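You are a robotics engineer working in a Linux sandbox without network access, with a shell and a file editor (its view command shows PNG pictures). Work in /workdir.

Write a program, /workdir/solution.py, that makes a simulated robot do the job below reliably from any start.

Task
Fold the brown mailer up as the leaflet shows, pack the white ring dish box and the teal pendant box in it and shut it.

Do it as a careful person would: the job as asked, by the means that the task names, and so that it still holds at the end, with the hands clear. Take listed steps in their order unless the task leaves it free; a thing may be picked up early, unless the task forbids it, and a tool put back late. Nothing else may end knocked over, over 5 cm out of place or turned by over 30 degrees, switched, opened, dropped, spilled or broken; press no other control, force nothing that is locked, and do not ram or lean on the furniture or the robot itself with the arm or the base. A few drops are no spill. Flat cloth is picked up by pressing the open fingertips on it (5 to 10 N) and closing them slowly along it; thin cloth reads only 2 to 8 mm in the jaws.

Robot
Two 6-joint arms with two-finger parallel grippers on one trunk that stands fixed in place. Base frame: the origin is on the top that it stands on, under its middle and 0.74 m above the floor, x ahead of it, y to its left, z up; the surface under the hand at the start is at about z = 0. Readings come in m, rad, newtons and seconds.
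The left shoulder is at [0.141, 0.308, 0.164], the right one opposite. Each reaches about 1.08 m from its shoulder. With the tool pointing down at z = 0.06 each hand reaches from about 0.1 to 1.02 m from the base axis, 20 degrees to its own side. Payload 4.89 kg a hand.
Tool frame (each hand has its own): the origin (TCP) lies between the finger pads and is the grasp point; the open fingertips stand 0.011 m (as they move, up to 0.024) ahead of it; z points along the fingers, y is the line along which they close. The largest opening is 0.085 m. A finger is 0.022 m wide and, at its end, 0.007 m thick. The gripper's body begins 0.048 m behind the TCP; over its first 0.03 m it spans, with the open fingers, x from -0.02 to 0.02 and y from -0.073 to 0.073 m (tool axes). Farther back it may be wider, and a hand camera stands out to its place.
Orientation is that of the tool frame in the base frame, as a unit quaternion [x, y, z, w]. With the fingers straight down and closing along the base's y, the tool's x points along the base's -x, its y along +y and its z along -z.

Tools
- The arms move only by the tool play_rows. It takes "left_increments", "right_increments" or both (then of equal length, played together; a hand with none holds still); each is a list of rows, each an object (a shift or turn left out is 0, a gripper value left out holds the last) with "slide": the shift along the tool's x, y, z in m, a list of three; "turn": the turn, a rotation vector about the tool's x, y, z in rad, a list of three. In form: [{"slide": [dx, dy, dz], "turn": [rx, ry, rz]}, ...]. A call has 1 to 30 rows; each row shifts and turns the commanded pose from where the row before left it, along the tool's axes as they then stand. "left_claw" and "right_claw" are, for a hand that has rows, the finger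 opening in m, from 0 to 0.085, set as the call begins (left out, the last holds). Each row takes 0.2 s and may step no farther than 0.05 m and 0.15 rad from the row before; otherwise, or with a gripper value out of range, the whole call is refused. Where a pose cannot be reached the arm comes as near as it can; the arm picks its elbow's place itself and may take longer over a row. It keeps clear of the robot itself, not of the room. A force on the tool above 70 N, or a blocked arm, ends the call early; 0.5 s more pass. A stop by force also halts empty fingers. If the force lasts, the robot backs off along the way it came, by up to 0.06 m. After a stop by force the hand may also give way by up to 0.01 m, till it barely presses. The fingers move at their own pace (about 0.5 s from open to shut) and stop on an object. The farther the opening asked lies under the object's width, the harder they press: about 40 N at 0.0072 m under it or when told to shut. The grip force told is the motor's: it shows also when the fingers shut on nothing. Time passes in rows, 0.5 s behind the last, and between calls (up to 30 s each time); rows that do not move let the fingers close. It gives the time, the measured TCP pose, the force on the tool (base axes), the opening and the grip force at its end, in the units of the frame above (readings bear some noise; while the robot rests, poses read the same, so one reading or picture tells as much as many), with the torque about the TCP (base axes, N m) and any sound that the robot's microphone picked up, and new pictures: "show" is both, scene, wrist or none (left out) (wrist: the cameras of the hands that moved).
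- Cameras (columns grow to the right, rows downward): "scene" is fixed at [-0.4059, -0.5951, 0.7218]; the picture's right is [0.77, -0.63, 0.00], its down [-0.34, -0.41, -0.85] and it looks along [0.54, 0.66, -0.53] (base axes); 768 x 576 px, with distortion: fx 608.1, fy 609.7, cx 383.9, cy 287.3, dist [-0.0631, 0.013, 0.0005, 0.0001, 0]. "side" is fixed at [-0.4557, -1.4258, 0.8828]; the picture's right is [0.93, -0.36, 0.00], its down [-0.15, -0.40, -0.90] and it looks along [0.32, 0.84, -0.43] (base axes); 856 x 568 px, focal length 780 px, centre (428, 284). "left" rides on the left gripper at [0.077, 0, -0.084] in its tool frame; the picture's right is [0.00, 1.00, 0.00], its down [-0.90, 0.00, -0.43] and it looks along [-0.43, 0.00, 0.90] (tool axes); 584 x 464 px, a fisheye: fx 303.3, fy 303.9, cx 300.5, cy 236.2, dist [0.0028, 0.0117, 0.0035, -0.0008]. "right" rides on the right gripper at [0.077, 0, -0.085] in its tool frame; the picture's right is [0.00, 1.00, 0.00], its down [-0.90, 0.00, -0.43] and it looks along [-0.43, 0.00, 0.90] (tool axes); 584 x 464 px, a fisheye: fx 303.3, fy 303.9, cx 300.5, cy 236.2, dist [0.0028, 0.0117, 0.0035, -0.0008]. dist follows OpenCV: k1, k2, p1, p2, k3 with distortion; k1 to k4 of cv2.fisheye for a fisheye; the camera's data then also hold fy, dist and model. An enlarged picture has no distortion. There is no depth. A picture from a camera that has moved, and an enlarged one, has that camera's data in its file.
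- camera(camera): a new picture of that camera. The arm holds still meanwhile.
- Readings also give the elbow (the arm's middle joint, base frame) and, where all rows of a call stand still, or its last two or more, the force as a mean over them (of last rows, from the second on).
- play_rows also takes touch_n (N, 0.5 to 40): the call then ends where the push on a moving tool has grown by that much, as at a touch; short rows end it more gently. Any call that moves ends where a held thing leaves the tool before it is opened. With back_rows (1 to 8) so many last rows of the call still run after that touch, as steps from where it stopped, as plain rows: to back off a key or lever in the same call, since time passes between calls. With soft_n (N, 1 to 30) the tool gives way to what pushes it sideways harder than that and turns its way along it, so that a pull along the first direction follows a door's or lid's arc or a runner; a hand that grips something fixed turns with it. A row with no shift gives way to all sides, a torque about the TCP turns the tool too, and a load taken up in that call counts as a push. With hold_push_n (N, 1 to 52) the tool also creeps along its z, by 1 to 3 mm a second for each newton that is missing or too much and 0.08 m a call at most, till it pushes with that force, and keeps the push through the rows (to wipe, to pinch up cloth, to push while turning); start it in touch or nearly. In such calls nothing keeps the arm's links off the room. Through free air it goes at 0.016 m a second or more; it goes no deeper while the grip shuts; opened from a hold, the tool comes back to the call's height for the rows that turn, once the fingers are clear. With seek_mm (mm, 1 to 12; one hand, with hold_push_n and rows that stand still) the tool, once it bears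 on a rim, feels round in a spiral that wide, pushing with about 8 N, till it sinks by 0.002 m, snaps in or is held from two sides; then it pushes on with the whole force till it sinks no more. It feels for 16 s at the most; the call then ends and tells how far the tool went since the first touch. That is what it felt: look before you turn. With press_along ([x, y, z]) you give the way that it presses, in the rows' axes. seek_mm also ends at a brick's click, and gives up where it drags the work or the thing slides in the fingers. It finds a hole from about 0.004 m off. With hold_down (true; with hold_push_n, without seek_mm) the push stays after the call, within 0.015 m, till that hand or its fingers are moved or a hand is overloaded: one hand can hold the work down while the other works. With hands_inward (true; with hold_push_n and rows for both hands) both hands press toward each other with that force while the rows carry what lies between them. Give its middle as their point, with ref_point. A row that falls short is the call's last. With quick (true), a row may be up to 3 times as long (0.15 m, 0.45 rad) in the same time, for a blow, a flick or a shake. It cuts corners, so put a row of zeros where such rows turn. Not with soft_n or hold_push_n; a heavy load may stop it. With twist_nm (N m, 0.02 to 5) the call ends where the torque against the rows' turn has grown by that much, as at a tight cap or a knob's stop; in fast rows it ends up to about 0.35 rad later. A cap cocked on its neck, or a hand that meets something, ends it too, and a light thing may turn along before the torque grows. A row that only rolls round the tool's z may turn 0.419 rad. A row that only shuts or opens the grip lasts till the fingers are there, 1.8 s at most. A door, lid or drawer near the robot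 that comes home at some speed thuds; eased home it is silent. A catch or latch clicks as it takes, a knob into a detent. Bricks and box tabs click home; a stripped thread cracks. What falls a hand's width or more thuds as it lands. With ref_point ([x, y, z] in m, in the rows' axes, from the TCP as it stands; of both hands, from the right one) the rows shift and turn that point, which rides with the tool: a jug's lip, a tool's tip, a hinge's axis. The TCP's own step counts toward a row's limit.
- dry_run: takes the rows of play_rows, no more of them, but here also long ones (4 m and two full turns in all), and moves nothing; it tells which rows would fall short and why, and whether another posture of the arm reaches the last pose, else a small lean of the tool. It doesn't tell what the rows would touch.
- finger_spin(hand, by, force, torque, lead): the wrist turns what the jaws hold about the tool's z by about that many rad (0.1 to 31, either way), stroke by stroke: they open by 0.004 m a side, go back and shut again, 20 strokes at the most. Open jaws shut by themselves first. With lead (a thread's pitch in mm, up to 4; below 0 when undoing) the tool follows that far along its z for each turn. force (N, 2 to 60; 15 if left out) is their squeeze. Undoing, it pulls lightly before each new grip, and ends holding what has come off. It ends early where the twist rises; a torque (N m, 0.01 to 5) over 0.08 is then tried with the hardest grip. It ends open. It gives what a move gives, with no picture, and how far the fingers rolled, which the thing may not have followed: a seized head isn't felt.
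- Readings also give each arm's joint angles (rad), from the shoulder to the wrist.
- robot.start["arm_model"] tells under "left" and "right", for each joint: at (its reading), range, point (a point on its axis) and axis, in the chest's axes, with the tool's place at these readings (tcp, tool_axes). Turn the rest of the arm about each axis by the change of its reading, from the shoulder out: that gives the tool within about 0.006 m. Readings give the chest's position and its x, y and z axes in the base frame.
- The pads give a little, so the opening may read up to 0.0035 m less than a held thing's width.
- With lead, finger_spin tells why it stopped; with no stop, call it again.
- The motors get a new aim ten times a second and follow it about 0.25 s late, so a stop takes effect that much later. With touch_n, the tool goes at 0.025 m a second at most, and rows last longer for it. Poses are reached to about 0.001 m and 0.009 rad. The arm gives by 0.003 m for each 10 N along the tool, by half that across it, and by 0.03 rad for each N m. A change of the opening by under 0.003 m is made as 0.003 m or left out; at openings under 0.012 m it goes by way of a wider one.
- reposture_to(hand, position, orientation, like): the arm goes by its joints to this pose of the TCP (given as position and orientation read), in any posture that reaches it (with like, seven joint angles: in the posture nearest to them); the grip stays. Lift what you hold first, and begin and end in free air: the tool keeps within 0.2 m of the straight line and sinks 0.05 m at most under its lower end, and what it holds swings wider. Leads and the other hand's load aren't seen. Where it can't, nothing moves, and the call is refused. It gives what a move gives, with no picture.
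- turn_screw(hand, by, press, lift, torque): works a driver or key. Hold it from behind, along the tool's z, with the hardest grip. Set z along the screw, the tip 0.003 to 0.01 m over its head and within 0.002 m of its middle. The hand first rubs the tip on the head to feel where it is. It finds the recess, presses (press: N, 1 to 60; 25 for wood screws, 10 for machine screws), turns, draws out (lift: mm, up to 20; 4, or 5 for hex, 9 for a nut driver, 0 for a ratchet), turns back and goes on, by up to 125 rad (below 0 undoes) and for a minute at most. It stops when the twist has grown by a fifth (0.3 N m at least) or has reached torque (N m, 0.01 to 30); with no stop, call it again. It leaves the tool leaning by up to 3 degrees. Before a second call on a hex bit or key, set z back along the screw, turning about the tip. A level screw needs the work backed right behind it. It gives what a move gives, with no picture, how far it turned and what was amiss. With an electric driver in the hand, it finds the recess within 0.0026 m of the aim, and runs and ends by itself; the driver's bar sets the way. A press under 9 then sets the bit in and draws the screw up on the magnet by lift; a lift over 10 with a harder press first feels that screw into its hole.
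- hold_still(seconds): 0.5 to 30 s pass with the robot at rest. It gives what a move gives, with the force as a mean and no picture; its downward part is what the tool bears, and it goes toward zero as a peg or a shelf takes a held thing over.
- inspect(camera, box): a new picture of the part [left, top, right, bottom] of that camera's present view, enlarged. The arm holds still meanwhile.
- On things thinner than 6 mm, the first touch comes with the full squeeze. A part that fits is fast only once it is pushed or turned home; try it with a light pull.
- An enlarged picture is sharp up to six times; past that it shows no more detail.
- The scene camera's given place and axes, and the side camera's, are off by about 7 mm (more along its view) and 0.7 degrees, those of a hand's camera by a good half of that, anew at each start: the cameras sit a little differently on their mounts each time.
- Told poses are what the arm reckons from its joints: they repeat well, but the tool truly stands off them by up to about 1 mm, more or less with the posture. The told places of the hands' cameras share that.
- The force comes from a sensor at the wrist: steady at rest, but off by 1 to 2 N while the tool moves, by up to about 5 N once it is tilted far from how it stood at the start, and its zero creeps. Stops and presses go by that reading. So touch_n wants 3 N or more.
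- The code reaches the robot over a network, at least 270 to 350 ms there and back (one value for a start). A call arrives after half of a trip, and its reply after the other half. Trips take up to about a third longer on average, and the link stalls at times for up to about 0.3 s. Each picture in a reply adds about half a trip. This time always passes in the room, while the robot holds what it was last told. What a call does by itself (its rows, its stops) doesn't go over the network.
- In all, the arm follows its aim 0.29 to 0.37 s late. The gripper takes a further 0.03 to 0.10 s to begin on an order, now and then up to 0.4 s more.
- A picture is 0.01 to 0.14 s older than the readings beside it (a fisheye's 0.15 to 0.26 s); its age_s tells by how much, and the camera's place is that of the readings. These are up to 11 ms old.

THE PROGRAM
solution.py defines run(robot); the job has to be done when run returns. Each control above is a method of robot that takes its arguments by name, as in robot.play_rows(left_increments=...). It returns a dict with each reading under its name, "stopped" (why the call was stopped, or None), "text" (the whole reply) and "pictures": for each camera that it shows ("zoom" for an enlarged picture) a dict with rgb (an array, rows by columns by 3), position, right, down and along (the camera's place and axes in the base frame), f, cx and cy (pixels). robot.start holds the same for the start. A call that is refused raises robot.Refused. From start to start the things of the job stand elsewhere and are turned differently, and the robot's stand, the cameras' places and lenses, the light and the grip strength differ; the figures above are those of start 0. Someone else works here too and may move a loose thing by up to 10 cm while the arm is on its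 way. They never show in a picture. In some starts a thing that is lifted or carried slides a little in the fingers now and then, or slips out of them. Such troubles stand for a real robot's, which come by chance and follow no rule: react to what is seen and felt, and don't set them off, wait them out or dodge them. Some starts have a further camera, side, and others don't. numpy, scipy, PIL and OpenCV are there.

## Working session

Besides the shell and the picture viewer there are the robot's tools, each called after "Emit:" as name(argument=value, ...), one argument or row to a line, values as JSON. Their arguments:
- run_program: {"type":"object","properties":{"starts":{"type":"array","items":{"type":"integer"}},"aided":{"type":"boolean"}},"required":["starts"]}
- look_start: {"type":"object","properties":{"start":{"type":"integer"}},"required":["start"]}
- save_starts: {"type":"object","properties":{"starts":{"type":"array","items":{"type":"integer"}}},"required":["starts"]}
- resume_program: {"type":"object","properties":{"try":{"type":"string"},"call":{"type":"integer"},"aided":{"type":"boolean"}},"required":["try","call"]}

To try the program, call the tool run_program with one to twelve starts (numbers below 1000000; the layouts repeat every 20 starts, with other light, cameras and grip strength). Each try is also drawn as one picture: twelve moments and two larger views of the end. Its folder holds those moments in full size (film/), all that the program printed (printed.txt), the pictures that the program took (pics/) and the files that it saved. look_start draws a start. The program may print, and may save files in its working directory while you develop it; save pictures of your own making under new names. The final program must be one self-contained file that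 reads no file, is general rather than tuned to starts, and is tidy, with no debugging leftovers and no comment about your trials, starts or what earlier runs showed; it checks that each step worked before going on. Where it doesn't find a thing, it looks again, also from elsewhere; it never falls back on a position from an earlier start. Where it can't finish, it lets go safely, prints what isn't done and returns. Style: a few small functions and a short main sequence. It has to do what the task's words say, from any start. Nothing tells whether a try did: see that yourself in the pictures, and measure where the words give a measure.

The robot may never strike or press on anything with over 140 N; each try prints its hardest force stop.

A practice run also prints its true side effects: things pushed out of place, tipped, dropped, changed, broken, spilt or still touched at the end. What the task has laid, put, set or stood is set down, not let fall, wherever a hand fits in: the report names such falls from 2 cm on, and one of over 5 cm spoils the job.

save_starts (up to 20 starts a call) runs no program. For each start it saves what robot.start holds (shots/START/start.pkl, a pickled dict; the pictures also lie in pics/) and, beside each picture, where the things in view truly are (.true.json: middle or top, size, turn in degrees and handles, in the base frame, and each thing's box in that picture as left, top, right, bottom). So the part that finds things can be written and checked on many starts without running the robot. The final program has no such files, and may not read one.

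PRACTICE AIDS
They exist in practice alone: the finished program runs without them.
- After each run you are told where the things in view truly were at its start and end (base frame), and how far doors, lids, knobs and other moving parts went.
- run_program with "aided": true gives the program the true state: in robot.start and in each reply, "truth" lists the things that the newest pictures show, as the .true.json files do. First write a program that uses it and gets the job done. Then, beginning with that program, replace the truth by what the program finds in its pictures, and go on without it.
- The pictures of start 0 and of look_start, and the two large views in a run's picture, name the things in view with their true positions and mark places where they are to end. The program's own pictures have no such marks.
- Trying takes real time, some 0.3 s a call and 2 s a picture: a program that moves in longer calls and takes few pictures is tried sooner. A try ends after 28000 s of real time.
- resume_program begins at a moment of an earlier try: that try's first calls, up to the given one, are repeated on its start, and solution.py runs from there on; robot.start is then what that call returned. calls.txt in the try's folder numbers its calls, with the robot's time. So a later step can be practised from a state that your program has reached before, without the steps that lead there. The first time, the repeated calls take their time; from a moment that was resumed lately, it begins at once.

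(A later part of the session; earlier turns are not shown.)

```bash
cd /workdir && sed -n 1,330p dev/steps.py
```

```text
def attempt(trouble, step, *args):
    """Repeats a step till its own check is satisfied."""
    if not any(step(*args) for _ in range(4)):
        raise Failed(trouble)


def survey(arms, scene):
    """find the mailer and the two boxes"""
    arms.go({h: [(np.append(p[:2], 0.38), R)] for h, (p, R) in arms.aim.items()})
    arms.go({h: [resting(h)] for h in HANDS})
    pictures = scene.search(("card", *BOXES), HANDS)
    scene.side = 1 if scene.places["card"][1] > 0 else -1
    scene.chart(pictures)


def staging(scene):
    """Where the flat blank is laid so that both hands reach its tuck flap, short of the leaflet."""
    foot, inward = scene.leaflet.point((0, -95, 0)), scene.leaflet.axes[:, 1]
    if inward[0] < 0:
        return np.array((0.24, 0.09 * scene.side, 90 + 90 * scene.side))
    frame = Frame(0, 0.18 * scene.side, -90 - 30 * scene.side)
    spare = (foot - frame.point([(u, TUCK_V + TUCK + 36, 0) for u in (-60, 60)])) @ inward / inward[0]
    return frame.place + (min(*spare, 0.1), 0, 0)


def station(side):
    """Where the mailer lies while the hand of this side of it works; side 0 is the middle."""
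    return np.array((0.215 - 0.01 * abs(side), 0.117 * side, -90))


def tow_path(scene, frame):
    """The way from the staging place round the trunk to the first station."""
    return frame.glide((0.197, frame.place[1], -90), station(-scene.side) + (0.017, 0, 0))


def near(frame, place, distance):
    return np.hypot(*(frame.place - place)[:2]) < distance and abs(wrap(frame.place[2] - place[2])) < 300 * distance


# Taking and moving the boxes

def grip(colour, place, lift=0, lean=0):
    """The pose that holds a box by its long sides, `lift` mm over the table."""
    _, width, height = BOXES[colour]
    return Frame(*place).pose((0, 0, lift + height - 11), 0, (lean, 0), opening=width / 1000)


def hand_at(place):
    return "left" if place[1] > 0 else "right"


def best_grip(arms, colour, place, hands, leans=(0,)):
    """The roomiest way to take a box: its clearance, the hand, the box's place as turned to suit it, and the lean."""
    ways = [(arms.room(**{hand: (grip(colour, place + (0, 0, turn), 0, lean), OPEN)}), hand, place + (0, 0, turn), lean)
            for hand, lean, turn in product(hands, leans, range(0, 360, 180 if colour == "white" else 90))]
    return max(ways, key=lambda w: min(w[0], 0.025) + w[0] / 100 - abs(w[3]) / 4000 + 0.012 * (w[1] == hand_at(place)))


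def pick_up(arms, scene, colour, hands, leans=(0,)):
    """Hovers over a box till it is seen to lie right under the fingers, then takes it. Gives the hand and its lean."""
    for _ in range(6):
        room, hand, place, lean = best_grip(arms, colour, scene.places[colour], hands, leans)
        if room < -0.005:
            break
        arms.rest(*set(hands) - {hand})
        arms.travel(hand, grip(colour, place, 55, lean), height=0.11, claw=OPEN)
        if not scene.find(colour, scene.shoot(hand)):
            scene.search([colour], [hand, *set(hands) - {hand}])
        elif np.hypot(*(scene.places[colour] - place)[:2]) < 0.01:
            place = np.append(scene.places[colour][:2], place[2] + wrap(4 * (scene.places[colour][2] - place[2])) / 4)
            low, width = grip(colour, place, 0, lean), BOXES[colour][1] / 1000
            arms.move(hand, grip(colour, place, 25, lean), low)
            arms.loads[hand] = width
            arms.move(hand, low, low, claw=width - 0.008)
            return hand, lean
    raise Failed(f"the {colour} box cannot be reached")


def spare_cells(scene, colour):
    """Where a box is out of the way of the blank, of the hands that fold it and of the other box."""
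    frame, first, (other,) = scene.frame(), staging(scene), set(BOXES) - {colour}
    taken = scene.slabs(other, scene.places[other])
    for f in [frame, *frame.glide(first)]:
        taken += mailer_slabs(f.place, {})
    for f in tow_path(scene, frame.at(first)):
        taken += mailer_slabs(f.place, {"back": 60})
    for f in (frame.at(station(side)) for side in (1, -1)):
        taken += mailer_slabs(f.place, {"back": 60}) + [f.point(slab(oblong(580, -15, 15), 1))]
    return ~grown(footprint(taken), 0.08 / CELL) & ~grown(~scene.table, 0.06 / CELL) & (abs(GRID[..., 1]) > 0.15)


def out_of_the_way(arms, scene, colour):
    place = scene.places[colour]
    apart = np.linalg.norm(GRID[spare_cells(scene, colour)][:, :2] - place[:2], axis=1).min(initial=1)
    return apart < 0.01 and best_grip(arms, colour, place, [hand_at(place)])[0] > 0.015


def park_box(arms, scene, colour):
    """Sets a box down on the nearest spare spot where an upright hand can fetch it later."""
    with suppress(Slipped):
        hand, lean = pick_up(arms, scene, colour, HANDS, (0, -15, 15, -30, 30))
        cells = sorted(GRID[::3, ::3, :2][spare_cells(scene, colour)[::3, ::3]], key=lambda c: np.hypot(*(c - scene.places[colour][:2])))
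        spots = (np.append(cell, yaw) for cell in cells for yaw in (90 * np.sign(cell[1]), 180, 0))
        goal = next((p for p in spots if best_grip(arms, colour, p, [hand_at(p)])[0] > 0.025
                     and arms.room(**{hand: (grip(colour, p, 0, lean), OPEN)}) > 0.02), None)
        if goal is None:
            raise Failed(f"there is no spare spot for the {colour} box")
        arms.move(hand, shifted(arms.aim[hand], z=0.03))
        arms.travel(hand, grip(colour, goal, 30, lean), grip(colour, goal, 6, lean), height=0.052)
        arms.move(hand, grip(colour, goal, 0, lean), step=0.003)
        arms.move(hand, grip(colour, goal, 0, lean), claw=arms.loads.pop(hand) + 0.02)
        arms.move(hand, grip(colour, goal, 55, lean))
    hand = min(HANDS, key=lambda h: arms.aim[h][0][2])
    arms.move(hand, shifted(arms.aim[hand], z=0.05), claw=OPEN)
    return scene.find(colour, scene.shoot(hand)) and out_of_the_way(arms, scene, colour)


def clear_boxes(arms, scene):
    """move the boxes out of the way"""
    for colour in BOXES:
        if not out_of_the_way(arms, scene, colour):
            attempt(f"the {colour} box is still in the way", park_box, arms, scene, colour)
    arms.rest(*HANDS)


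# Bringing the blank between the hands

def swing(hinge, out, up, angle, radius):
    """A point on the outer face of a flap that has turned from `out` toward `up`."""
    out, up = np.array(out, float), np.array(up, float)
    return np.array(hinge) + radius * (cos(angle) * out + sin(angle) * up) + CARD / 2 * (sin(angle) * out - cos(angle) * up)


def press(frame, u, v, heading, lean, depth, opening=0.0):
    """Fingertips aimed `depth` mm under the top of the flat card."""
    low = np.abs(tool(heading, lean)[2, :2]) @ [11, 7.5 + 500 * opening]
    return frame.pose((u, v, CARD - depth + low), heading, lean, opening=opening)


class Bend:
    """One way to bend an end flap of the flat blank up: how the working hand stands and where the other holds the blank."""

    def __init__(self, flap, side, along, lean, heading, away):
        _, (_, out), crease, _ = PANELS[flap]
        self.flap, self.side, self.out, self.length = flap, side, np.array([0, out, 0]), TUCK if flap == "tuck" else WALL
        self.hinge, self.heading, self.lean = np.array([along, out * crease, 1.2]), heading, (lean, 6 * out)
        self.corner = ([11 * np.sign(lean), 25 * out, 0] @ tool(heading))[:2]
        self.spot = along, out * (crease - 92), -90 * out, (away[0], -out * away[1])
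        self.holder, self.worker = HANDS[::side]

    def hold(self, frame, depth):
        return press(frame, *self.spot, depth)

    def edge(self, frame, angle, beyond, under=0):
        p = swing(self.hinge, self.out, UP, angle, self.length + beyond) - under * (UP + 0.1 * self.out)
        return frame.pose(p, self.heading, self.lean, self.corner, 0.05)

    def pinch(self, frame, opening=0.0):
        return frame.pose(self.hinge + 27 * (UP + 0.1 * self.out), self.heading, self.lean, opening=opening)

    def room(self, arms, scene, goal):
        frame = scene.frame(self.side)
        holding, leaving = self.hold(frame, 0), mirrored(self.holder, 0.45, 0.48, 0.36, 180)
        both = [arms.room(**{self.holder: (hold, 0), self.worker: (work, 0.05)})
                for hold, work in product((holding, leaving), (self.edge(frame, 0, 7), self.pinch(frame, 0.05)))]
        return min(both + [arms.room(**{self.worker: (self.pinch(f), 0)}) for f in frame.glide(goal, steps=3)])


def ear_room(frame, goal):
    """How far the front ears, once raised, would stay from the trunk on the way to the goal."""
    return min(gap(raised(f.place, {"front": angle}), POLE) for f in [frame, *frame.glide(goal)] for angle in (30, 55, 85))


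def bends(flap, sides=(1, -1), headings=(0, 180)):
    spots = (-34, 0, 34) if flap == "tuck" else (-50, -25, 25, 50)
    aways = ((0, 22), (0, 32), (-20, 18), (20, 18), (-30, 0), (30, 0))
    return [Bend(flap, *choice) for choice in product(sides, spots, (0, -14, 14), headings, aways)]


def lift_edge(arms, frame, bend, angle):
    """Presses a finger against the edge of a flap and takes it up by friction. Gives the frame as felt."""
    hand, out = bend.worker, frame.axes @ bend.out
    arms.move(hand, bend.edge(frame, angle, 7, 1.5), bend.edge(frame, angle, -7, 1.5), step=0.005)
    deeper = np.clip((20 - arms.force(hand) @ out) / 2, -3, 5)
    arms.move(hand, bend.edge(frame, angle, -7 - deeper, 1), step=0.005)
    felt = (arms.pose(hand)[0] - bend.edge(frame, angle, 0)[0]) @ out
    frame = frame.at(frame.place + felt * out)
    arms.move(hand, *[bend.edge(frame, a, -7 - deeper - 1000 * felt) for a in np.arange(angle + 4, 53, 4)])
    arms.move(hand, bend.edge(frame, 50, 6), bend.edge(frame, 28, 8), step=0.015)
    return frame


def pinch_flap(arms, scene, bend):
    """Holds the blank down, bends a flap upright and pinches it. Tells whether the card is in the fingers."""
    frame, angle = scene.frame(bend.side), scene.angles.get(bend.flap, 0)
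    hovers = (bend.holder, bend.hold(frame, -40), 0), (bend.worker, bend.edge(frame, angle, 7, -45), 0.05)
    for hand, pose, claw in hovers[::bend.side * scene.side]:
        arms.travel(hand, pose, height=0.1, claw=claw)
    if not (scene.look(HANDS) and near(frame, scene.places["card"], 0.012)):
        return False
    frame, angle = scene.frame(bend.side), max(scene.angles.get(bend.flap, 0), 0)
    arms.go({bend.holder: [bend.hold(frame, -6)], bend.worker: [bend.edge(frame, angle, 7, -15)]})
    arms.move(bend.holder, bend.hold(frame, 15), step=0.005)
    if angle < 18:
        frame, angle = lift_edge(arms, frame, bend, angle), 18
        scene.expect({bend.flap: 25}, frame.place)
    arms.move(bend.worker, bend.edge(frame, angle, 4, 13), step=0.015)
    arms.move(bend.worker, *[bend.edge(frame, a, -2, 13) for a in np.arange(angle + 2, 63, 6)], bend.pinch(frame, 0.05))
    arms.move(bend.worker, *[bend.pinch(frame)] * 3, claw=0)
    return 0.0015 < arms.width(bend.worker) < 0.006


def start_over(arms, scene):
    """Lets the blank go and finds it anew."""
    let_go(arms, 0.09)
    arms.rest(*HANDS[::-scene.side])
    scene.measure(scene.search(["card"], HANDS), scene.angles)


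def drag_blank(arms, scene):
    """Drags the blank to its staging place by a flap. Done when it lies there with its front wall creased."""
    goal, creased = staging(scene), {flap for flap, angle in scene.angles.items() if angle > 15}
    choices = bends("front") + ([] if "tuck" in creased else bends("tuck"))
    ears = ear_room(scene.frame(), goal) + 0.004
    bend = max(choices, key=lambda b: 3 * min(b.room(arms, scene, goal), ears) if b.flap == "front" else b.room(arms, scene, goal))
    if not pinch_flap(arms, scene, bend):
        return start_over(arms, scene)
    arms.rest(bend.holder)
    *way, frame = scene.frame(bend.side).glide(goal + 0.016 * rot(z=goal[2]) @ bend.out)
    arms.move(bend.worker, *map(bend.pinch, way + [frame]), step=0.025, turn=0.1)
    arms.move(bend.worker, *[bend.pinch(frame)] * 2, *[bend.edge(frame, a, 0, 13) for a in (60, 48, 36)], bend.edge(frame, 36, 0, -35), claw=0.05)
    scene.expect({}, goal)
    if not scene.look([bend.worker], {bend.flap: 44}):
        start_over(arms, scene)
    arms.rest(bend.worker)
    return scene.angles.get("front", 0) > 15 and near(scene.frame(), goal, 0.025)


def on_side_flap(frame, depth):
    return press(frame, -140, 0, 180, (-30, 0), depth, OPEN)


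def raise_lid(arms, scene):
    """Pulls the lid up by the tuck flap, tows the blank to the first station and creases the back wall there."""
    bend = max(bends("tuck", [scene.side], [0]), key=lambda b: b.room(arms, scene, scene.places["card"]) - abs(b.lean[0]) / 2000)
    holder, worker = bend.holder, bend.worker

    def pinch(f, angle, pull=0):
        lean, reach = 6 - angle / 8, WALL + LID + pull
        return f.pose((bend.hinge[0], BASE_V + reach * cos(angle) + 27 * sin(lean), 28 + reach * sin(angle)), 0, (bend.lean[0], lean))

    if not pinch_flap(arms, scene, bend):
        return start_over(arms, scene)
    frame = scene.frame()
    arms.travel(holder, frame.pose((0, -20, 110), 180), height=0.1)
    frame = frame.at(frame.place + 0.06 * frame.axes[:, 1])
    hold = partial(press, frame, 40, -20, 180, (0, -5))
    arms.move(worker, pinch(frame, 0), step=0.025)
    arms.move(holder, hold(-60), hold(-5))
    arms.move(holder, hold(7), step=0.005)
    arms.move(worker, *[pinch(frame, a, a / 30) for a in range(6, 61, 6)], pinch(frame, 50))
    arms.move(holder, hold(-70))
    scene.expect({"back": 50, "tuck": 40}, frame.place)
    arms.rest(holder)
    *way, frame = tow_path(scene, frame)
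    arms.move(worker, *[pinch(f, 50) for f in way + [frame]], step=0.025, turn=0.1)
    scene.expect({}, station(-scene.side))
    arms.travel(holder, on_side_flap(scene.frame(), -90), height=0.12, claw=OPEN)
    if not scene.look([holder], {"base": 10, "back": 28, "lid": 7, "tuck": 48}):
        raise Failed("the blank did not come along to the station")
    arms.move(holder, on_side_flap(scene.frame(), -15))
    arms.move(holder, on_side_flap(scene.frame(), 12), step=0.005)
    arms.move(worker, *[pinch(frame, a, (a - 50) / 5) for a in range(57, 114, 7)])
    arms.move(worker, *[pinch(frame, a, (a - 50) / 5) for a in range(104, 57, -9)])
    arms.move(worker, *[pinch(frame, 58)] * 2, shifted(pinch(frame, 58), z=0.06), claw=0.04)
    if check(arms, scene, scene.side, {"base": 1, "back": 47, "lid": 6, "tuck": 16})["back"] < 25:
        raise Failed("the back wall took no crease")
    return True


def bring_blank(arms, scene):
    """bring the blank between the hands"""
    attempt("the blank could not be dragged into place", drag_blank, arms, scene)
    attempt("the tuck flap could not be gripped", raise_lid, arms, scene)


# Folding

def check(arms, scene, side, expected):
    """Looks at the mailer from above one end and gives its crease angles."""
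    frame = scene.frame(side)
    scene.expect(expected)
    arms.travel(frame.worker, frame.pose((165, 60, 215), -90, (10, 0)), height=0.13, claw=0)
    if not scene.look([frame.worker], expected):
        raise Failed("the mailer does not look as it should")
    return scene.angles


def of(side, name):
    return name + ("+" if side > 0 else "-")


def shove(hinge, out, angle, length, reach):
    """Where a fingertip stands that pushes a flap over: behind its edge, past upright on its face."""
    if angle > 90:
        return swing(hinge, out, UP, angle, reach)
    u, v, z = swing(hinge, out, UP, angle, length)
    return np.array([u, v, np.clip(z - 15, 2, hinge[2] + reach)])


def fold_back_wall(arms, scene):
    """Pushes the back wall far past upright by the lid and holds it, so that it springs back to upright."""
    frame = scene.frame()

    def at(angle):
        reach = np.interp(angle, (110, 134, 146), (115, 95, 58))
        return frame.pose(shove((5, BASE_V, 1.5), (0, 1, 0), angle, WALL + LID + 3, reach), -90, (0, 8), (11, 0))

    farthest = max(spot(scene.angles, "tuck", 0, v)[1] for v in (TUCK_V, TUCK_V + TUCK))
    behind = frame.pose((5, farthest + 20, 125), -90, (0, 8), (11, 0))
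    arms.travel(frame.worker, shifted(behind, z=0.1), behind, height=0.24, claw=0)
    arms.move(frame.worker, *map(at, (62, 75, 90, 100, 110, 122, 134, 140, 146)), step=0.02)
    arms.wait(20)
    arms.move(frame.worker, *map(at, (134, 122, 110, 90, 68)))
    return check(arms, scene, frame.side, {"back": 85, "lid": 6, "tuck": 16})["back"] > 78


def fold_front_wall(arms, scene):
```

```bash
cd /workdir && sed -n 330,600p dev/steps.py
```

```text
def fold_front_wall(arms, scene):
    frame = scene.frame()

    def at(angle):
        return frame.pose(shove((25, -BASE_V, 1.5), (0, -1, 0), angle, WALL, 45), -90, corner=(-11, 0))

    before = frame.pose((25, -BASE_V - WALL * cos(scene.angles["front"]) - 7, 10), -90, corner=(-11, 0))
    arms.travel(frame.worker, shifted(before, z=0.1), before, height=0.13)
    arms.move(frame.worker, *map(at, (45, 60, 75, 90, 104, 118, 131, 144)), step=0.01)
    arms.wait(20)
    arms.move(frame.worker, *map(at, (130, 110, 90, 65)), shifted(at(65), z=0.05))
    return check(arms, scene, frame.side, {"front": 85})["front"] > 78


def fold_walls(arms, scene):
    """fold the front and back walls up"""
    attempt("the back wall does not stay up", fold_back_wall, arms, scene)
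    attempt("the front wall does not stay up", fold_front_wall, arms, scene)


def fold_ear(arms, scene, side, end):
    """Sweeps the back (end 1) or front (end -1) ear round till it lies against its wall."""
    frame, name = scene.frame(side), of(side, "back ear" if end > 0 else "front ear")

    def at(angle, radius=34, z=5):
        if end > 0:
            heading, lean = -90, (np.interp(angle, (90, 165), (47, 36)) - 0.4 * (radius - 34), np.interp(angle, (20, 165), (3, -20)))
        else:
            heading, lean = np.interp(angle, (50, 100), (-70, -90)), (27, 0)
        R = tool(heading, lean)
        corner = np.clip(-4 * ([sin(angle), end * cos(angle), 0] @ R)[:2], -1, 1) * (11, 7.5)
        low = z + np.abs(R[2, :2]) @ (11, 7.5) + R[2, :2] @ corner
        return frame.pose(swing((EAR_U, end * BASE_V, low), (1, 0, 0), (0, -end, 0), angle, radius), heading, lean, corner)

    arms.travel(frame.worker, at(-6, 80, 70), at(-10, 72, 8), height=0.14, claw=0)
    arms.move(frame.worker, *map(at, range(-20, 161, 15)), step=0.012)
    arms.wait(4)
    arms.move(frame.worker, *map(at, range(140, 50, -20)), at(30, 72), at(20, 80, 70))
    return check(arms, scene, side, {name: 90, "back" if end > 0 else "front": 80})[name] > 75


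def square_wall(arms, scene, side, wall):
    """Pushes a wall that leans out upright again: the front one by its corner, the back one by the lid's wing."""
    if scene.angles[wall] < 83:
        frame = scene.frame(side)
        u, z, far, close, corner = (112, 120, 105, 43, 11) if wall == "back" else (76, 45, -74, -50, -11)
        before, after = (frame.pose((u, v, z), -90, (20, 2), (corner, 0)) for v in (far, close))
        aside = before[0] + frame.axes @ (0.045, 0, 0.03), before[1]
        arms.travel(frame.worker, aside, before, height=0.13)
        arms.move(frame.worker, after, after, before, aside, step=0.015)
        check(arms, scene, side, {wall: 85})
    return scene.angles[wall] > 78


def raise_side(arms, scene, side):
    """Lifts a side flap by its edge, which creases the outer wall at its foot and at its top."""
    frame = scene.frame(side)

    def edge(angle, beyond, under=0):
        p = swing((BASE_U, -3, 1.2), (1, 0, 0), UP, angle, (EDGE_U - BASE_U) * cos(min(0.85 * angle, 22)) + beyond)
        return frame.pose(p - np.array([0.1, 0, 1]) * under, -90, (np.interp(angle, (55, 95), (6, 20)), 0), (0, -25), 0.05)

    arms.travel(frame.worker, edge(0, 7, -40), edge(0, 7, -15), claw=0.05)
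    arms.move(frame.worker, edge(0, 7, 1), edge(0, -3, 1), step=0.005)
    into = -3 - np.clip((10 - arms.force(frame.worker) @ frame.axes[:, 0]) / 2.5, -3, 5)
    arms.move(frame.worker, edge(0, into, 1), *[edge(a, into) for a in (*range(2, 27, 2), *range(30, 51, 4), *range(55, 101, 5))])
    arms.move(frame.worker, *[edge(a, 0) for a in range(90, 49, -10)], edge(50, 0, -40))
    return check(arms, scene, side, {of(side, "outer"): 40, of(side, "top"): 15, of(side, "inner"): 5})[of(side, "outer")] > 22


def on_side(frame, z=35, u=85):
    return frame.pose((u, -6, z), -90)


def roll_side(arms, scene, side):
    """Rolls the inner wall over the ears, pinches the two walls together and presses the tabs into their slots."""
    frame = scene.frame(side)
    hand = frame.worker

    def push(outer, top, inner, lean=20, away=0, rise=0):
        tip = np.interp(outer + top + inner + lean, (170, 190), (27.5, 20))
        p = spot({"outer+": outer, "top+": top, "inner+": inner}, "inner+", INNER_U + tip + 6, -6)
        return frame.pose(p + (away, 0, rise), -90, (lean, 0), (0, tip), 0.04)

    def astride(opening, z):
        return frame.pose((BASE_U + 2.5, -6, z), -90, corner=(0, -500 * opening), opening=opening)

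    arms.travel(hand, push(30, 20, 0, 10, 40, 70), push(30, 20, 0, 14, 40), push(30, 20, 0, 20, 10), height=0.15, claw=0.04)
    arms.move(hand, *starmap(push, ((50, 30, 5), (70, 45, 8), (90, 55, 10), (90, 70, 12), (90, 85, 18))), astride(0.04, 28), step=0.01)
    for opening in (0.031, 0.022):
        arms.move(hand, astride(opening, 26), claw=opening)
    arms.move(hand, *[astride(0.012, 33)] * 2, claw=0)
    arms.move(hand, astride(0.012, 14), step=0.004)
    together = 0.007 < arms.width(hand) < 0.012
    arms.move(hand, arms.pose(hand))
    arms.move(hand, on_side(frame, 30), on_side(frame, 30), on_side(frame, 78), claw=0.03)
    arms.move(hand, *[on_side(frame, z, 83) for z in (78, 72, 56, 56, 75)], claw=0, step=0.005)
    angles = check(arms, scene, side, {of(side, name): 90 for name in ("outer", "top", "inner")})
    return together and angles[of(side, "outer")] > 80


def fold_side(arms, scene, side):
    for end in (1, -1):
        attempt("an ear does not stay in", fold_ear, arms, scene, side, end)
    for wall in ("front", "back"):
        attempt(f"the {wall} wall leans out", square_wall, arms, scene, side, wall)
    attempt("a side wall could not be raised", raise_side, arms, scene, side)
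    attempt("a side wall does not lock", roll_side, arms, scene, side)


def tow(arms, scene, side, goal):
    """Slides the mailer to a station by its pinched side wall, which the hand goes on holding down."""
    *way, frame = scene.frame(side).glide(goal)
    arms.move(frame.worker, *map(on_side, way + [frame]), on_side(frame, 30), step=0.025)
    scene.expect({}, goal)
    check(arms, scene, -side, {})


def fold_sides(arms, scene):
    """fold the ears in and roll the side walls over them"""
    side = -scene.side
    frame = scene.frame(side)
    on_base = partial(press, frame, -58, -15, -90, (0, 0))
    arms.travel(frame.holder, on_base(-90), on_base(-6), height=0.11)
    arms.move(frame.holder, on_base(12), step=0.005)
    arms.move(frame.worker, shifted(arms.aim[frame.worker], z=0.025), shifted(arms.aim[frame.worker], y=-0.04 * side, z=0.08))
    check(arms, scene, side, {})
    fold_side(arms, scene, side)
    frame = scene.frame(side)
    arms.travel(frame.worker, on_side(frame, 85), on_side(frame), height=0.11, claw=0.035)
    arms.move(frame.worker, *[on_side(frame)] * 3, claw=0)
    arms.move(frame.holder, on_base(-90), frame.pose((-100, -30, 150), -90))
    tow(arms, scene, side, station(-side))
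    fold_side(arms, scene, -side)
    arms.move(frame.holder, shifted(arms.aim[frame.holder], y=0.117 * side))
    tow(arms, scene, side, station(0))


def fold_wing(arms, scene, side):
    """Sweeps a wing of the upright lid round till it nearly lies against the lid."""
    frame, lid_v = scene.frame(side), spot(scene.angles, "lid", 0, 165)[1] + 6

    def at(angle, radius=38, give=1):
        lean = (28, np.interp(angle, (30, 150), (2, -18)))
        corner = np.clip(-4 * ([sin(angle), cos(angle), 0] @ tool(-90, lean))[:2], -1, 1) * (11, 7.5)
        hinge = (WING_U, lid_v + give * np.interp(angle, (0, 20, 100, 170), (0, -9, 0, 10)), 113)
        return frame.pose(swing(hinge, (1, 0, 0), (0, -1, 0), angle, radius), -90, lean, corner)

    arms.travel(frame.worker, at(-14, 80), height=0.13, claw=0)
    arms.move(frame.worker, *map(at, (-25, 0, 20, *range(40, 161, 15))), step=0.012)
    arms.wait(5)
    arms.move(frame.worker, *[at(a, give=0) for a in range(150, 50, -20)], at(30, 80, 0))
    return check(arms, scene, side, {of(side, "wing"): 100, "lid": 8})[of(side, "wing")] > 90


def hold_top(arms, scene, hand):
    """Lets this hand take over holding the mailer down, with open fingers on the top of its side wall."""
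    if scene.holder != hand:
        frame, scene.holder = scene.frame(1 if hand == "right" else -1), hand
        over, onto = (frame.pose((81, 0, z), 0, (20, 0), (-11, 0), OPEN) for z in (76, 55))
        arms.travel(hand, frame.pose((135, -20, 110), 0, (15, 0)), over, height=0.13, claw=OPEN)
        arms.move(hand, onto, step=0.005)
        held = arms.aim[frame.holder]
        away = shifted(held, z=0.045), shifted(held, x=-0.02, y=0.09 * frame.side, z=0.075)
        arms.move(frame.holder, held, held, *away, claw=min(max(arms.width(frame.holder), 0.03), OPEN))


def fold_wings(arms, scene):
    """fold the lid's wings in"""
    attempt("a wing does not stay in", fold_wing, arms, scene, scene.side)
    hold_top(arms, scene, scene.frame().worker)
    check(arms, scene, -scene.side, {})
    attempt("a wing does not stay in", fold_wing, arms, scene, -scene.side)


# Packing and shutting

def pack_box(arms, scene, colour, floor):
    """Brings a box in over the front wall, past the lid's wing, and sets it down `floor` mm over the table."""
    hand = hand_at(scene.places[colour])
    side = 1 if hand == "right" else -1
    hold_top(arms, scene, OTHER[hand])
    check(arms, scene, side, {})
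    frame = scene.frame(side)

    def at(u, v, lift):
        return grip(colour, (*frame.point((u, v, 0))[:2], bearing(frame.axes[:, 0])), lift)

    try:
        pick_up(arms, scene, colour, [hand])
        arms.move(hand, shifted(arms.aim[hand], z=0.03))
        arms.travel(hand, at(190, -40, 30), at(150, -62, 80), at(0, -62, 78), at(0, 0, 72), at(0, 0, 40), height=0.052)
        for lift in range(floor + 12, floor - 1, -4):
            if arms.force(hand)[2] < 8:
                arms.move(hand, at(0, 0, lift), step=0.008)
    except Slipped:
        scene.places[colour][:2] = arms.aim[hand][0][:2]
    here = shifted(arms.pose(hand), z=0.002)
    arms.loads = {}
    arms.move(hand, here, here, claw=BOXES[colour][1] / 1000 + 0.005)
    if abs(here[0][1] - frame.origin[1]) < 0.14:
        arms.move(hand, (np.append(here[0][:2], at(0, 0, 65)[0][2]), here[1]), at(0, -62, 68), at(150, -62, 78), step=0.02)
    check(arms, scene, side, {"lid": 8})
    return scene.holds(hand, colour, floor)


def pack_boxes(arms, scene):
    """pack the white box and the teal box"""
    attempt("the white box is not in the mailer", pack_box, arms, scene, "white", 3)
    attempt("the teal box is not in the mailer", pack_box, arms, scene, "teal", 23)


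def tuck_lid(arms, scene, side):
    """Folds the tuck flap over with one fingertip, steers it in behind the front wall and presses the lid home."""
    frame, back, tuck = scene.frame(side), scene.angles["back"], scene.angles["tuck"]
    hand, lid = frame.worker, back + scene.angles["lid"]

    def at(lid, tuck):
        v, corner = (TUCK_V + TUCK, 5) if lid + tuck < 175 else (TUCK_V + TUCK - 16, -11)
        return frame.pose(spot({"back": back, "lid": lid - back, "tuck": tuck}, "tuck", 5, v), -90, (0, 5), (corner, 0))

    def push(lid):
        return frame.pose(spot({"back": back, "lid": lid - back}, "lid", 5, TUCK_V - 12), -90, corner=(11, 0))

    arms.travel(hand, shifted(at(lid, tuck), z=0.03), shifted(at(lid, tuck), z=0.005), height=0.27, claw=0)
    for way in (((lid, tuck), (lid + 3, 25), (lid + 6, 40), (94, 55), (98, 70), (104, 85)),
                ((116, 88), (128, 88), (140, 86), (150, 83), (160, 77), (170, 66)),
                ((160, 82), (150, 90), (140, 97), (139, 109)), ((143, 110), (148, 110), (152, 108), (156, 106))):
        arms.move(hand, *starmap(at, way), step=0.01)
    away = arms.aim[hand][0] + frame.axes @ (0, -0.012, 0), arms.aim[hand][1]
    arms.move(hand, away, shifted(away, z=0.06), push(145))
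    arms.move(hand, *map(push, (156, 162, 168, 174, 180, 185)), step=0.008)
    arms.wait(5)
    arms.move(hand, push(176), shifted(push(180), z=0.08))
    angles = check(arms, scene, side, {"back": 88, "lid": 92, "tuck": 90})
    return angles["back"] + angles["lid"] > 174


def shut_mailer(arms, scene):
    """shut the mailer"""
    attempt("the lid does not stay shut", tuck_lid, arms, scene, 1 if scene.holder == "left" else -1)


def let_go(arms, height):
    """Sets down what is carried, opens the fingers and lifts both hands clear."""
    for hand in HANDS:
        with suppress(Failed):
            if arms.loads.pop(hand, None):
                arms.move(hand, (np.append(arms.aim[hand][0][:2], 0.025), arms.aim[hand][1]), touch_n=6)
        with suppress(Failed):
            p, R = arms.aim[hand]
            arms.move(hand, (p, R), (p, R), (np.append(p[:2], max(p[2], height)), R), claw=min(arms.width(hand) + 0.03, OPEN))


STEPS = (survey, clear_boxes, bring_blank, fold_walls, fold_sides, fold_wings, pack_boxes, shut_mailer)


def run(robot):
    arms = Arms(robot)
    scene, to_do = Scene(arms), list(STEPS)
    try:
        while to_do:
            to_do[0](arms, scene)
            to_do.pop(0)
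    except (Failed, robot.Refused) as trouble:
        print(f"Stopped: {trouble}. Not done: {'; '.join(step.__doc__ for step in to_do)}.")
    let_go(arms, 0.26)
```

```bash
cd /workdir && cat dev/dbg.py dev/data.py dev/ed.py mk dev/m1.py dev/t3.py
```

```text
import pickle, time, traceback, base64, copy
np.set_printoptions(precision=3, suppress=True, linewidth=200)

def note(*a):
    with open("notes.txt", "a") as f:
        print(*a, file=f)

SHORT = {"front wall": "F", "back wall": "B", "lid": "L", "tuck flap": "T"}
LONG = {'F':'front','B':'back','L':'lid','T':'tuck',**{a+k:n+m for a,m in (('r','+'),('l','-')) for k,n in (('fe','front ear'),('be','back ear'),('lw','wing'),('ow','outer'),('wt','top'),('iw','inner'))}}
def truth(r):
    out = {}
    for t in r.get("truth") or []:
        n = t["name"].replace("brown mailer ", "")
        if "now" in t:
            out[SHORT.get(n) or "".join(w[0] for w in n.split())] = t["now"]
        elif n == "brown mailer":
            out["M"] = (*t["centre"], t["yaw"], t.get("tilt"))
        elif n.startswith(("white", "teal")):
            out[n.split()[0]] = (*t["centre"], t["yaw"], t.get("tilt"))
    return out

def where():
    st = [f for f in traceback.extract_stack() if f.filename == traceback.extract_stack()[-1].filename and f.name not in
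          ("where", "call", "go", "move", "travel", "wait", "shoot", "look", "<listcomp>", "<genexpr>", "attempt", "run", "staged", "spy_measure", "spy_find", "spy_holds", "keep", "check", "rest")]
    return f"{st[-1].name}:{st[-1].lineno}" if st else "?"

class Spy:
    """Logs every call."""
    def __init__(self, robot, n0=0):
        self._r, self.start, self.Refused, self.n, self.T, self.said = robot, robot.start, robot.Refused, n0, truth(robot.start), {}
        self.fresh = {}
    def __getattr__(self, name):
        def call(**kw):
            r = getattr(self._r, name)(**kw)
            self.n += 1
            self.T.update(truth(r))
            self.fresh = {**(self.fresh if name == "camera" else {}), **truth(r)}
            new = {k: v for k, v in self.T.items() if (self.said.get(k) != v if isinstance(v, tuple) else abs(self.said.get(k, 0) - v) > 2)}
            self.said.update(new)
            s = " ".join(f"{k}={v}".replace(" ", "") for k, v in sorted(new.items()))
            if name != "camera":
                f = lambda h: f"{h[0].upper() if h + '_increments' in kw else h[0]}{np.round(r[h + '_contact_force']).astype(int).tolist()}w{1000 * r[h + '_grip_width']:.1f}".replace(" ", "")
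                extra = [f"{k}:{str(v)[:110]}" for k, v in r.items() if (k in ("stopped", "heard") or "reach" in k) and v]
                note(f"#{self.n} {where()} t={r['t']}", f("left"), f("right"), s, *extra)
            elif s:
                note(f"#{self.n} cam", s)
            with open("log.pkl", "ab") as fh: pickle.dump((self.n, name, kw, {k: v for k, v in r.items() if k != "pictures"}), fh)
            return r
        return call

def keep(kind, scene, pictures, **more):
    shots = [(p.hand, {**p.shot, "rgb": cv2.imencode(".png", np.uint8(p.shot["rgb"]))[1]}) for p in pictures]
    with open("looks.pkl", "ab") as fh:
        pickle.dump(dict(kind=kind, n=scene.arms.robot.n, where=where(), shots=shots, places=scene.places, angles=scene.angles, mounts=scene.sight.mounts, sureness=scene.sight.sureness,
                         T=scene.arms.robot.fresh, hands={h: (scene.arms.pose(h), scene.arms.width(h)) for h in HANDS}, **more), fh)

_measure, _find, _run = Scene.measure, Scene.find, run
def spy_measure(self, pictures, loose):
    keep("measure", self, pictures, loose=list(loose))
    ok, T = _measure(self, pictures, loose), self.arms.robot.fresh
    if "M" in T:
        M = np.array(T["M"])[[0, 1, 3]]
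        e = self.places["card"] - M
        note("   LOOK", where(), ok, np.round([1000 * e[0], 1000 * e[1], wrap(e[2])], 1), *[f"{k}:{self.angles.get(n, 0):.0f}/{T[k]:.0f}" for k, n in LONG.items() if k in T and (n in loose and len(loose) < 6 or abs(self.angles.get(n, 0) - T[k]) > 5)])
        if OVERRIDE and (not ok or np.hypot(*e[:2]) > .004 or abs(wrap(e[2])) > 2 or any(abs(self.angles.get(n, 0) - T[k]) > (15 if k in "T" or n not in loose else 7) for k, n in LONG.items() if k in T)):
            note("   OVERRIDDEN")
            self.expect({"base": T["M"][4], **{n: T[k] for k, n in LONG.items() if k in T}}, M)
            return True
    else:
        note("   LOOK", where(), ok, self.places["card"], *[f"{k}:{self.angles.get(n, 0):.0f}" for k, n in LONG.items() if n in loose or k in "BFLT"])
    return ok
def spy_find(self, colour, pictures, *a, **k):
    if colour == "card" or len(pictures) < 10: keep("find", self, pictures, colour=colour)
    ok, T = _find(self, colour, pictures, *a, **k), self.arms.robot.T
    note("   FIND", where(), colour, ok, self.places.get(colour), T.get(colour, T.get("M")))
    return ok
def spy_holds(self, hand, colour, floor, _holds=Scene.holds):
    pictures = self.shoot(hand); keep("holds", self, pictures, colour=colour, floor=floor)
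    self.shoot = lambda h: pictures
    ok = _holds(self, hand, colour, floor); del self.shoot
    note("   HOLDS", colour, ok, self.arms.robot.T.get(colour))
    return ok
Scene.measure, Scene.find, Scene.holds = spy_measure, spy_find, spy_holds

def stage(step):
    def staged(arms, scene):
        global RESUME
        if "held" in vars(type(arms.robot._r)): arms.robot._r.scene = scene
        if RESUME:
            if step.__name__ != RESUME["stage"]: return
            st = pickle.loads(base64.b64decode(RESUME["state"])); RESUME = None
            arms.aim, arms.obstacles = st["aim"], st["obstacles"]
            arms.robot.T = {**st["T"], **arms.robot.T} if arms.robot.T else {}
            vars(scene).update(st["scene"]); vars(scene.sight).update(st["sight"])
            scene.leaflet = Frame(*scene.leaflet)
            scene.table = np.unpackbits(scene.table, count=GRID[..., 0].size).reshape(GRID.shape[:2]) > 0
        sc = {k: v for k, v in vars(scene).items() if k not in ("arms", "sight")}
        if sc["table"] is not None: sc["table"], sc["leaflet"] = np.packbits(sc["table"]), sc["leaflet"].place
        pickle.dump(dict(n=arms.robot.n, aim=arms.aim, obstacles=arms.obstacles, scene=sc, sight=vars(scene.sight), T=arms.robot.T), open(f"stage_{step.__name__}.pkl", "wb"))
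        note("== STAGE", step.__name__, arms.robot.n)
        try:
            step(arms, scene)
        except Exception as e:
            note("FAILED", repr(e), [f"{f.name}:{f.lineno}" for f in traceback.extract_tb(e.__traceback__) if f.name not in ("attempt", "<genexpr>")][1:])
            raise Failed(repr(e)[:80])
        if step.__name__ == UNTIL: raise Failed("until")
    staged.__doc__ = step.__name__[:6]
    return staged
STEPS = tuple(map(stage, STEPS))

def run(robot):
    _run(Spy(robot, RESUME["n"] if RESUME else 0))
import sys; sys.path.insert(0,'/workdir/dev')
from m1 import *
import json, glob, os
def load(f):
    f=f.replace('.png','')
    p=json.load(open(f+'.json')); p={k:(np.array(v) if isinstance(v,list) else v) for k,v in p.items()}
    p['rgb']=np.array(Image.open(f+'.png').convert('RGB')); p['hand']=f.split('_')[-1]; p['file']=f; return p
def save(im,f='/workdir/tmp/a.png'): Image.fromarray(np.clip(im,0,255).astype('uint8')).save(f)
def tile(ims,cols):
    ims=list(ims)+[ims[0]*0]*(-len(ims)%cols)
    return np.vstack([np.hstack(ims[i:i+cols]) for i in range(0,len(ims),cols)])
exec(open('/workdir/dev/old/dbg.py').read().split('class Spy')[0].replace('def note','def _note'))
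LONG={'F':'front','B':'back','L':'lid','T':'tuck',**{a+k:n+m for a,m in (('r','+'),('l','-')) for k,n in (('fe','front ear'),('be','back ear'),('lw','wing'),('ow','outer'),('wt','top'),('iw','inner'))}}
def moment(run,n):
    log=pickle.load(open(f'/workdir/runs/{run}/log.pkl','rb')); T={}
    for k in sorted(log):
        if k<=n: T.update(truth(log[k]['r']))
    r=log[n]['r']; shots=[]
    for h in HANDS:
        R=Rot.from_quat(r[h+'_orientation']).as_matrix(); c=r[h+'_position']+R@[0.077,0,-0.0845]
        fs=[(np.linalg.norm(json.load(open(f))['position']-c),f) for f in glob.glob(f'/workdir/runs/{run}/pics/*_{h}.json')]
        if fs and min(fs)[0]<0.002: shots.append(load(min(fs)[1][:-5]))
    return shots,np.array([T['M'][0],T['M'][1],T['M'][3]]),{LONG[k]:v for k,v in T.items() if k in LONG}
from lg import *
def looks(run,kind='measure'):
    out=[d for d in stream(f'/workdir/runs/{run}/looks.pkl') if d['kind']==kind]
    for d in out:
        d['sight']=S=Sight(); S.mounts,S.sureness=d['mounts'],d['sureness']
        d['shots']=[(h,{**s,'rgb':cv2.imdecode(s['rgb'],1)}) for h,s in d['shots']]
    return out
def pics(d): return [d['sight'].picture(h,s) for h,s in d['shots']]
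def overlay(p,slabs,k=2,col=(255,255,0),im=None):
    im=cv2.resize(p.shot['rgb'],None,fx=k,fy=k,interpolation=cv2.INTER_CUBIC) if im is None else im
    for s in slabs:
        for q in (p.project(s[:,0])+.5)*k-.5: cv2.circle(im,tuple(int(round(x)) for x in np.clip(q,-99,9999)),0,col,-1)
    return im
def rows_of(run,n):
    L=log(run); r=[L[k][2] for k in range(n-1,0,-1) if k in L and 'left_position' in L[k][2]][0]
    P={h:(np.array(r[h+'_position']),Rot.from_quat(r[h+'_orientation']).as_matrix()) for h in HANDS}; W={h:L[n][1].get(h+'_claw',r[h+'_grip_width']) for h in HANDS}
    out=[dict(P)]; hs=[h for h in HANDS if h+'_increments' in L[n][1]]
    for i in range(len(L[n][1][hs[0]+'_increments'])):
        for h in hs:
            p,R=P[h]; row=L[n][1][h+'_increments'][i]; P[h]=p+R@row['slide'],R@Rot.from_rotvec(row['turn']).as_matrix()
        out.append(dict(P))
    r=L[n][2]
    return out,W,{h:(np.array(r[h+'_position']),Rot.from_quat(r[h+'_orientation']).as_matrix()) for h in HANDS}
def stage(run,name): return pickle.load(open(f'/workdir/runs/{run}/stage_{name}.pkl','rb'))
def sub(f,*pairs):
    s=open(f'/workdir/dev/{f}.py').read()
    for a,b in zip(pairs[::2],pairs[1::2]):
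        assert s.count(a)==1,(f,s.count(a),a)
        s=s.replace(a,b)
    open(f'/workdir/dev/{f}.py','w').write(s)
def fun(f,name,text):
    """replace a whole def"""
    import ast
    s=open(f'/workdir/dev/{f}.py').read(); L=s.split('\n')
    (n,)=[n for n in ast.walk(ast.parse(s)) if isinstance(n,(ast.FunctionDef,ast.ClassDef)) and n.name==name]
    L[n.lineno-1:n.end_lineno+(0 if text else 1 if n.col_offset else 2)]=text.strip('\n').split('\n') if text else []
    open(f'/workdir/dev/{f}.py','w').write('\n'.join(L))
#!/usr/bin/env python3
"""mk [-r try stage] [-o] [-u stage] [-f] [extra files] -> solution.py   (-o truth overrides looks, -f final: no harness)"""
import sys, pickle, os, py_compile, base64
os.chdir('/workdir')
a = sys.argv[1:]
def opt(k, n):
    if k not in a: return None
    i = a.index(k); v = a[i + 1:i + 1 + n]; del a[i:i + 1 + n]; return v or True
r, o, u, f = opt('-r', 2), opt('-o', 0), opt('-u', 1), opt('-f', 0)
src = "".join(open(f'dev/{n}.py').read() for n in ['motion', 'card', 'room', 'see', 'scene', 'steps'] + a)
if not f:
    res = None
    if r:
        raw = open(f'runs/{r[0]}/stage_{r[1]}.pkl', 'rb').read()
        res = dict(stage=r[1], n=pickle.loads(raw)['n'], state=base64.b64encode(raw).decode()); print('resume at call', res['n'])
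    src += f"\nRESUME, OVERRIDE, UNTIL = {res!r}, {bool(o)}, {u and u[0]!r}\n" + open('dev/dbg.py').read()
open('solution.py', 'w').write(src)
py_compile.compile('solution.py', doraise=True)
"""Whole job without physics, with a scene that is always as expected."""
import sys,time; sys.path.insert(0,'/workdir/dev')
from mock import *
for f in ('see','scene','steps'): exec(compile(open(f'/workdir/dev/{f}.py').read(),f,'exec'))
exec(open('/workdir/dev/old/lay.py').read().split('def layout')[0])
for k,v in {7:(-0.244,-0.068,100),10:(-0.208,-0.312,88),13:(-0.196,-0.164,96),8:(-0.2,-0.2,90),17:(-0.2,-0.2,90)}.items(): LAYS[k]['leaf']=v
EDGE={0:.576,1:.624,5:.68,7:-.434,10:-.385,12:.62,13:-.388,15:.628,19:.68}
_route,_grow=route,grow; CNT=[0]
def grow(*a): CNT[0]+=1; return _grow(*a)
def route(*a):
    import traceback
    CNT[0]=0; w=_route(*a)
    if CNT[0]>150 or len(w or [])>16: print('   route',CNT[0]//2,'iters',a[4],len(w or []),'poses',[f.name for f in traceback.extract_stack()][-4:-2])
    return w
def setup(s,**k):
    L=LAYS[s]; arms=Arms(Mock({h:resting(h) for h in HANDS},leaflet(*L['leaf']),**k)); sc=Scene(arms)
    sc.places={'card':np.array(L['M']),'white':np.array(L['white']),'teal':np.array(L['teal'])}; sc.side=1 if L['M'][1]>0 else -1
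    e=EDGE.get(s,L['leaf'][0]+np.sign(L['leaf'][0])*0.165); X,Y=GRID[...,0]*np.sign(e),GRID[...,1]*sc.side
    T=np.float32((X<abs(e))&(X>abs(e)-.75)&(Y>-.485)&(Y<.83)&~footprint(leaflet_slabs(L['leaf'])))
    g=globals(); g['likeliest']=lambda *a:(L['leaf'],1); g['plan_view']=lambda *a:T
    sc.chart([]); sc.shoot=lambda *h:list(h); sc.measure=lambda *a:True; sc.look=lambda h,e=(),**k:sc.expect(e) or True
    def find(c,hs,*a):
        if arms.robot.drop: sc.places[c]=arms.robot.drop; arms.robot.drop=None; sc.places[c]=np.array(sc.places[c])
        return True
    sc.find=find; arms.robot.drop=None
    def width(h):
        import traceback; fs=traceback.extract_stack(limit=3); w=arms.robot.w[h]
        return arms.loads.get(h) or {'pinch_flap':.003,'roll_side':.009}.get(fs[-2].name,w)
    arms.width=width
    play=arms.robot.play_rows
    def pr(**k):
        for h in HANDS:
            if 0.07<k.get(h+'_claw',0)<0.076:
                p,R=arms.robot.P[h]; q=p+R[:,2]*tip_ahead(.053); arms.robot.drop=(q[0],q[1],heading_and_lean(R)[0]); print('   park',h,np.round(arms.robot.drop,3),np.round(heading_and_lean(R)[1]))
        return play(**k)
    arms.robot.play_rows=pr
    return arms,sc
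if __name__=='__main__':
    n=len(STEPS)
    if sys.argv[1][0]=='-': n=-int(sys.argv.pop(1))
    for s in map(int,sys.argv[1:]):
        t0=time.time(); arms,sc=setup(s,lim=0.008); print(s)
        try:
            for st in STEPS[1:n]: st(arms,sc)
            let_go(arms,.26)
        except Failed as e:
            import traceback; print('   FAILED',e,[f"{f.name}:{f.lineno}" for f in traceback.extract_tb(e.__traceback__)][1:])
        print('   t',round(arms.robot.t),'calls',arms.robot.n,'cpu',round(time.time()-t0),flush=True)
"""Looks of real runs from perturbed guesses."""
from data import *
rng=np.random.default_rng(1); E=[]; v='-v' in sys.argv
for run in [a for a in sys.argv[1:] if a[0]!='-']:
    for d in looks(run):
        T=d['T']
        if 'M' not in T or len(d['shots'])>2: continue
        M=np.array(T['M'])[[0,1,3]]; P=pics(d)
        for k in range(2):
            sc=Scene(type('A',(),{'obstacles':{}})); sc.sight=d['sight']
            sc.places={'card':M+rng.uniform(-1,1,3)*(.006,.006,2.5)}; sc.angles={n:a+(n in d['loose'])*rng.uniform(-6,6) for n,a in d['angles'].items()}
            ok=sc.measure(P,d['loose']); e=(sc.places['card']-M)*(1000,1000,1); e[2]=wrap(e[2])
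            ae={k:round(sc.angles.get(n,0)-T[k]) for k,n in LONG.items() if k in T and (n in d['loose'] or abs(sc.angles.get(n,0)-d['angles'].get(n,0))>3)}
            E.append([ok,*abs(e)])
            if v or not ok or abs(e).max()>2.5 or any(abs(x)>5 for x in ae.values()): print(run,d['n'],ok,np.round(e,1),ae,round(match(P,sc.slabs('card',sc.places['card']),'card'),2))
E=np.array(E); print(len(E),E.mean(0),np.percentile(E,90,axis=0))
```

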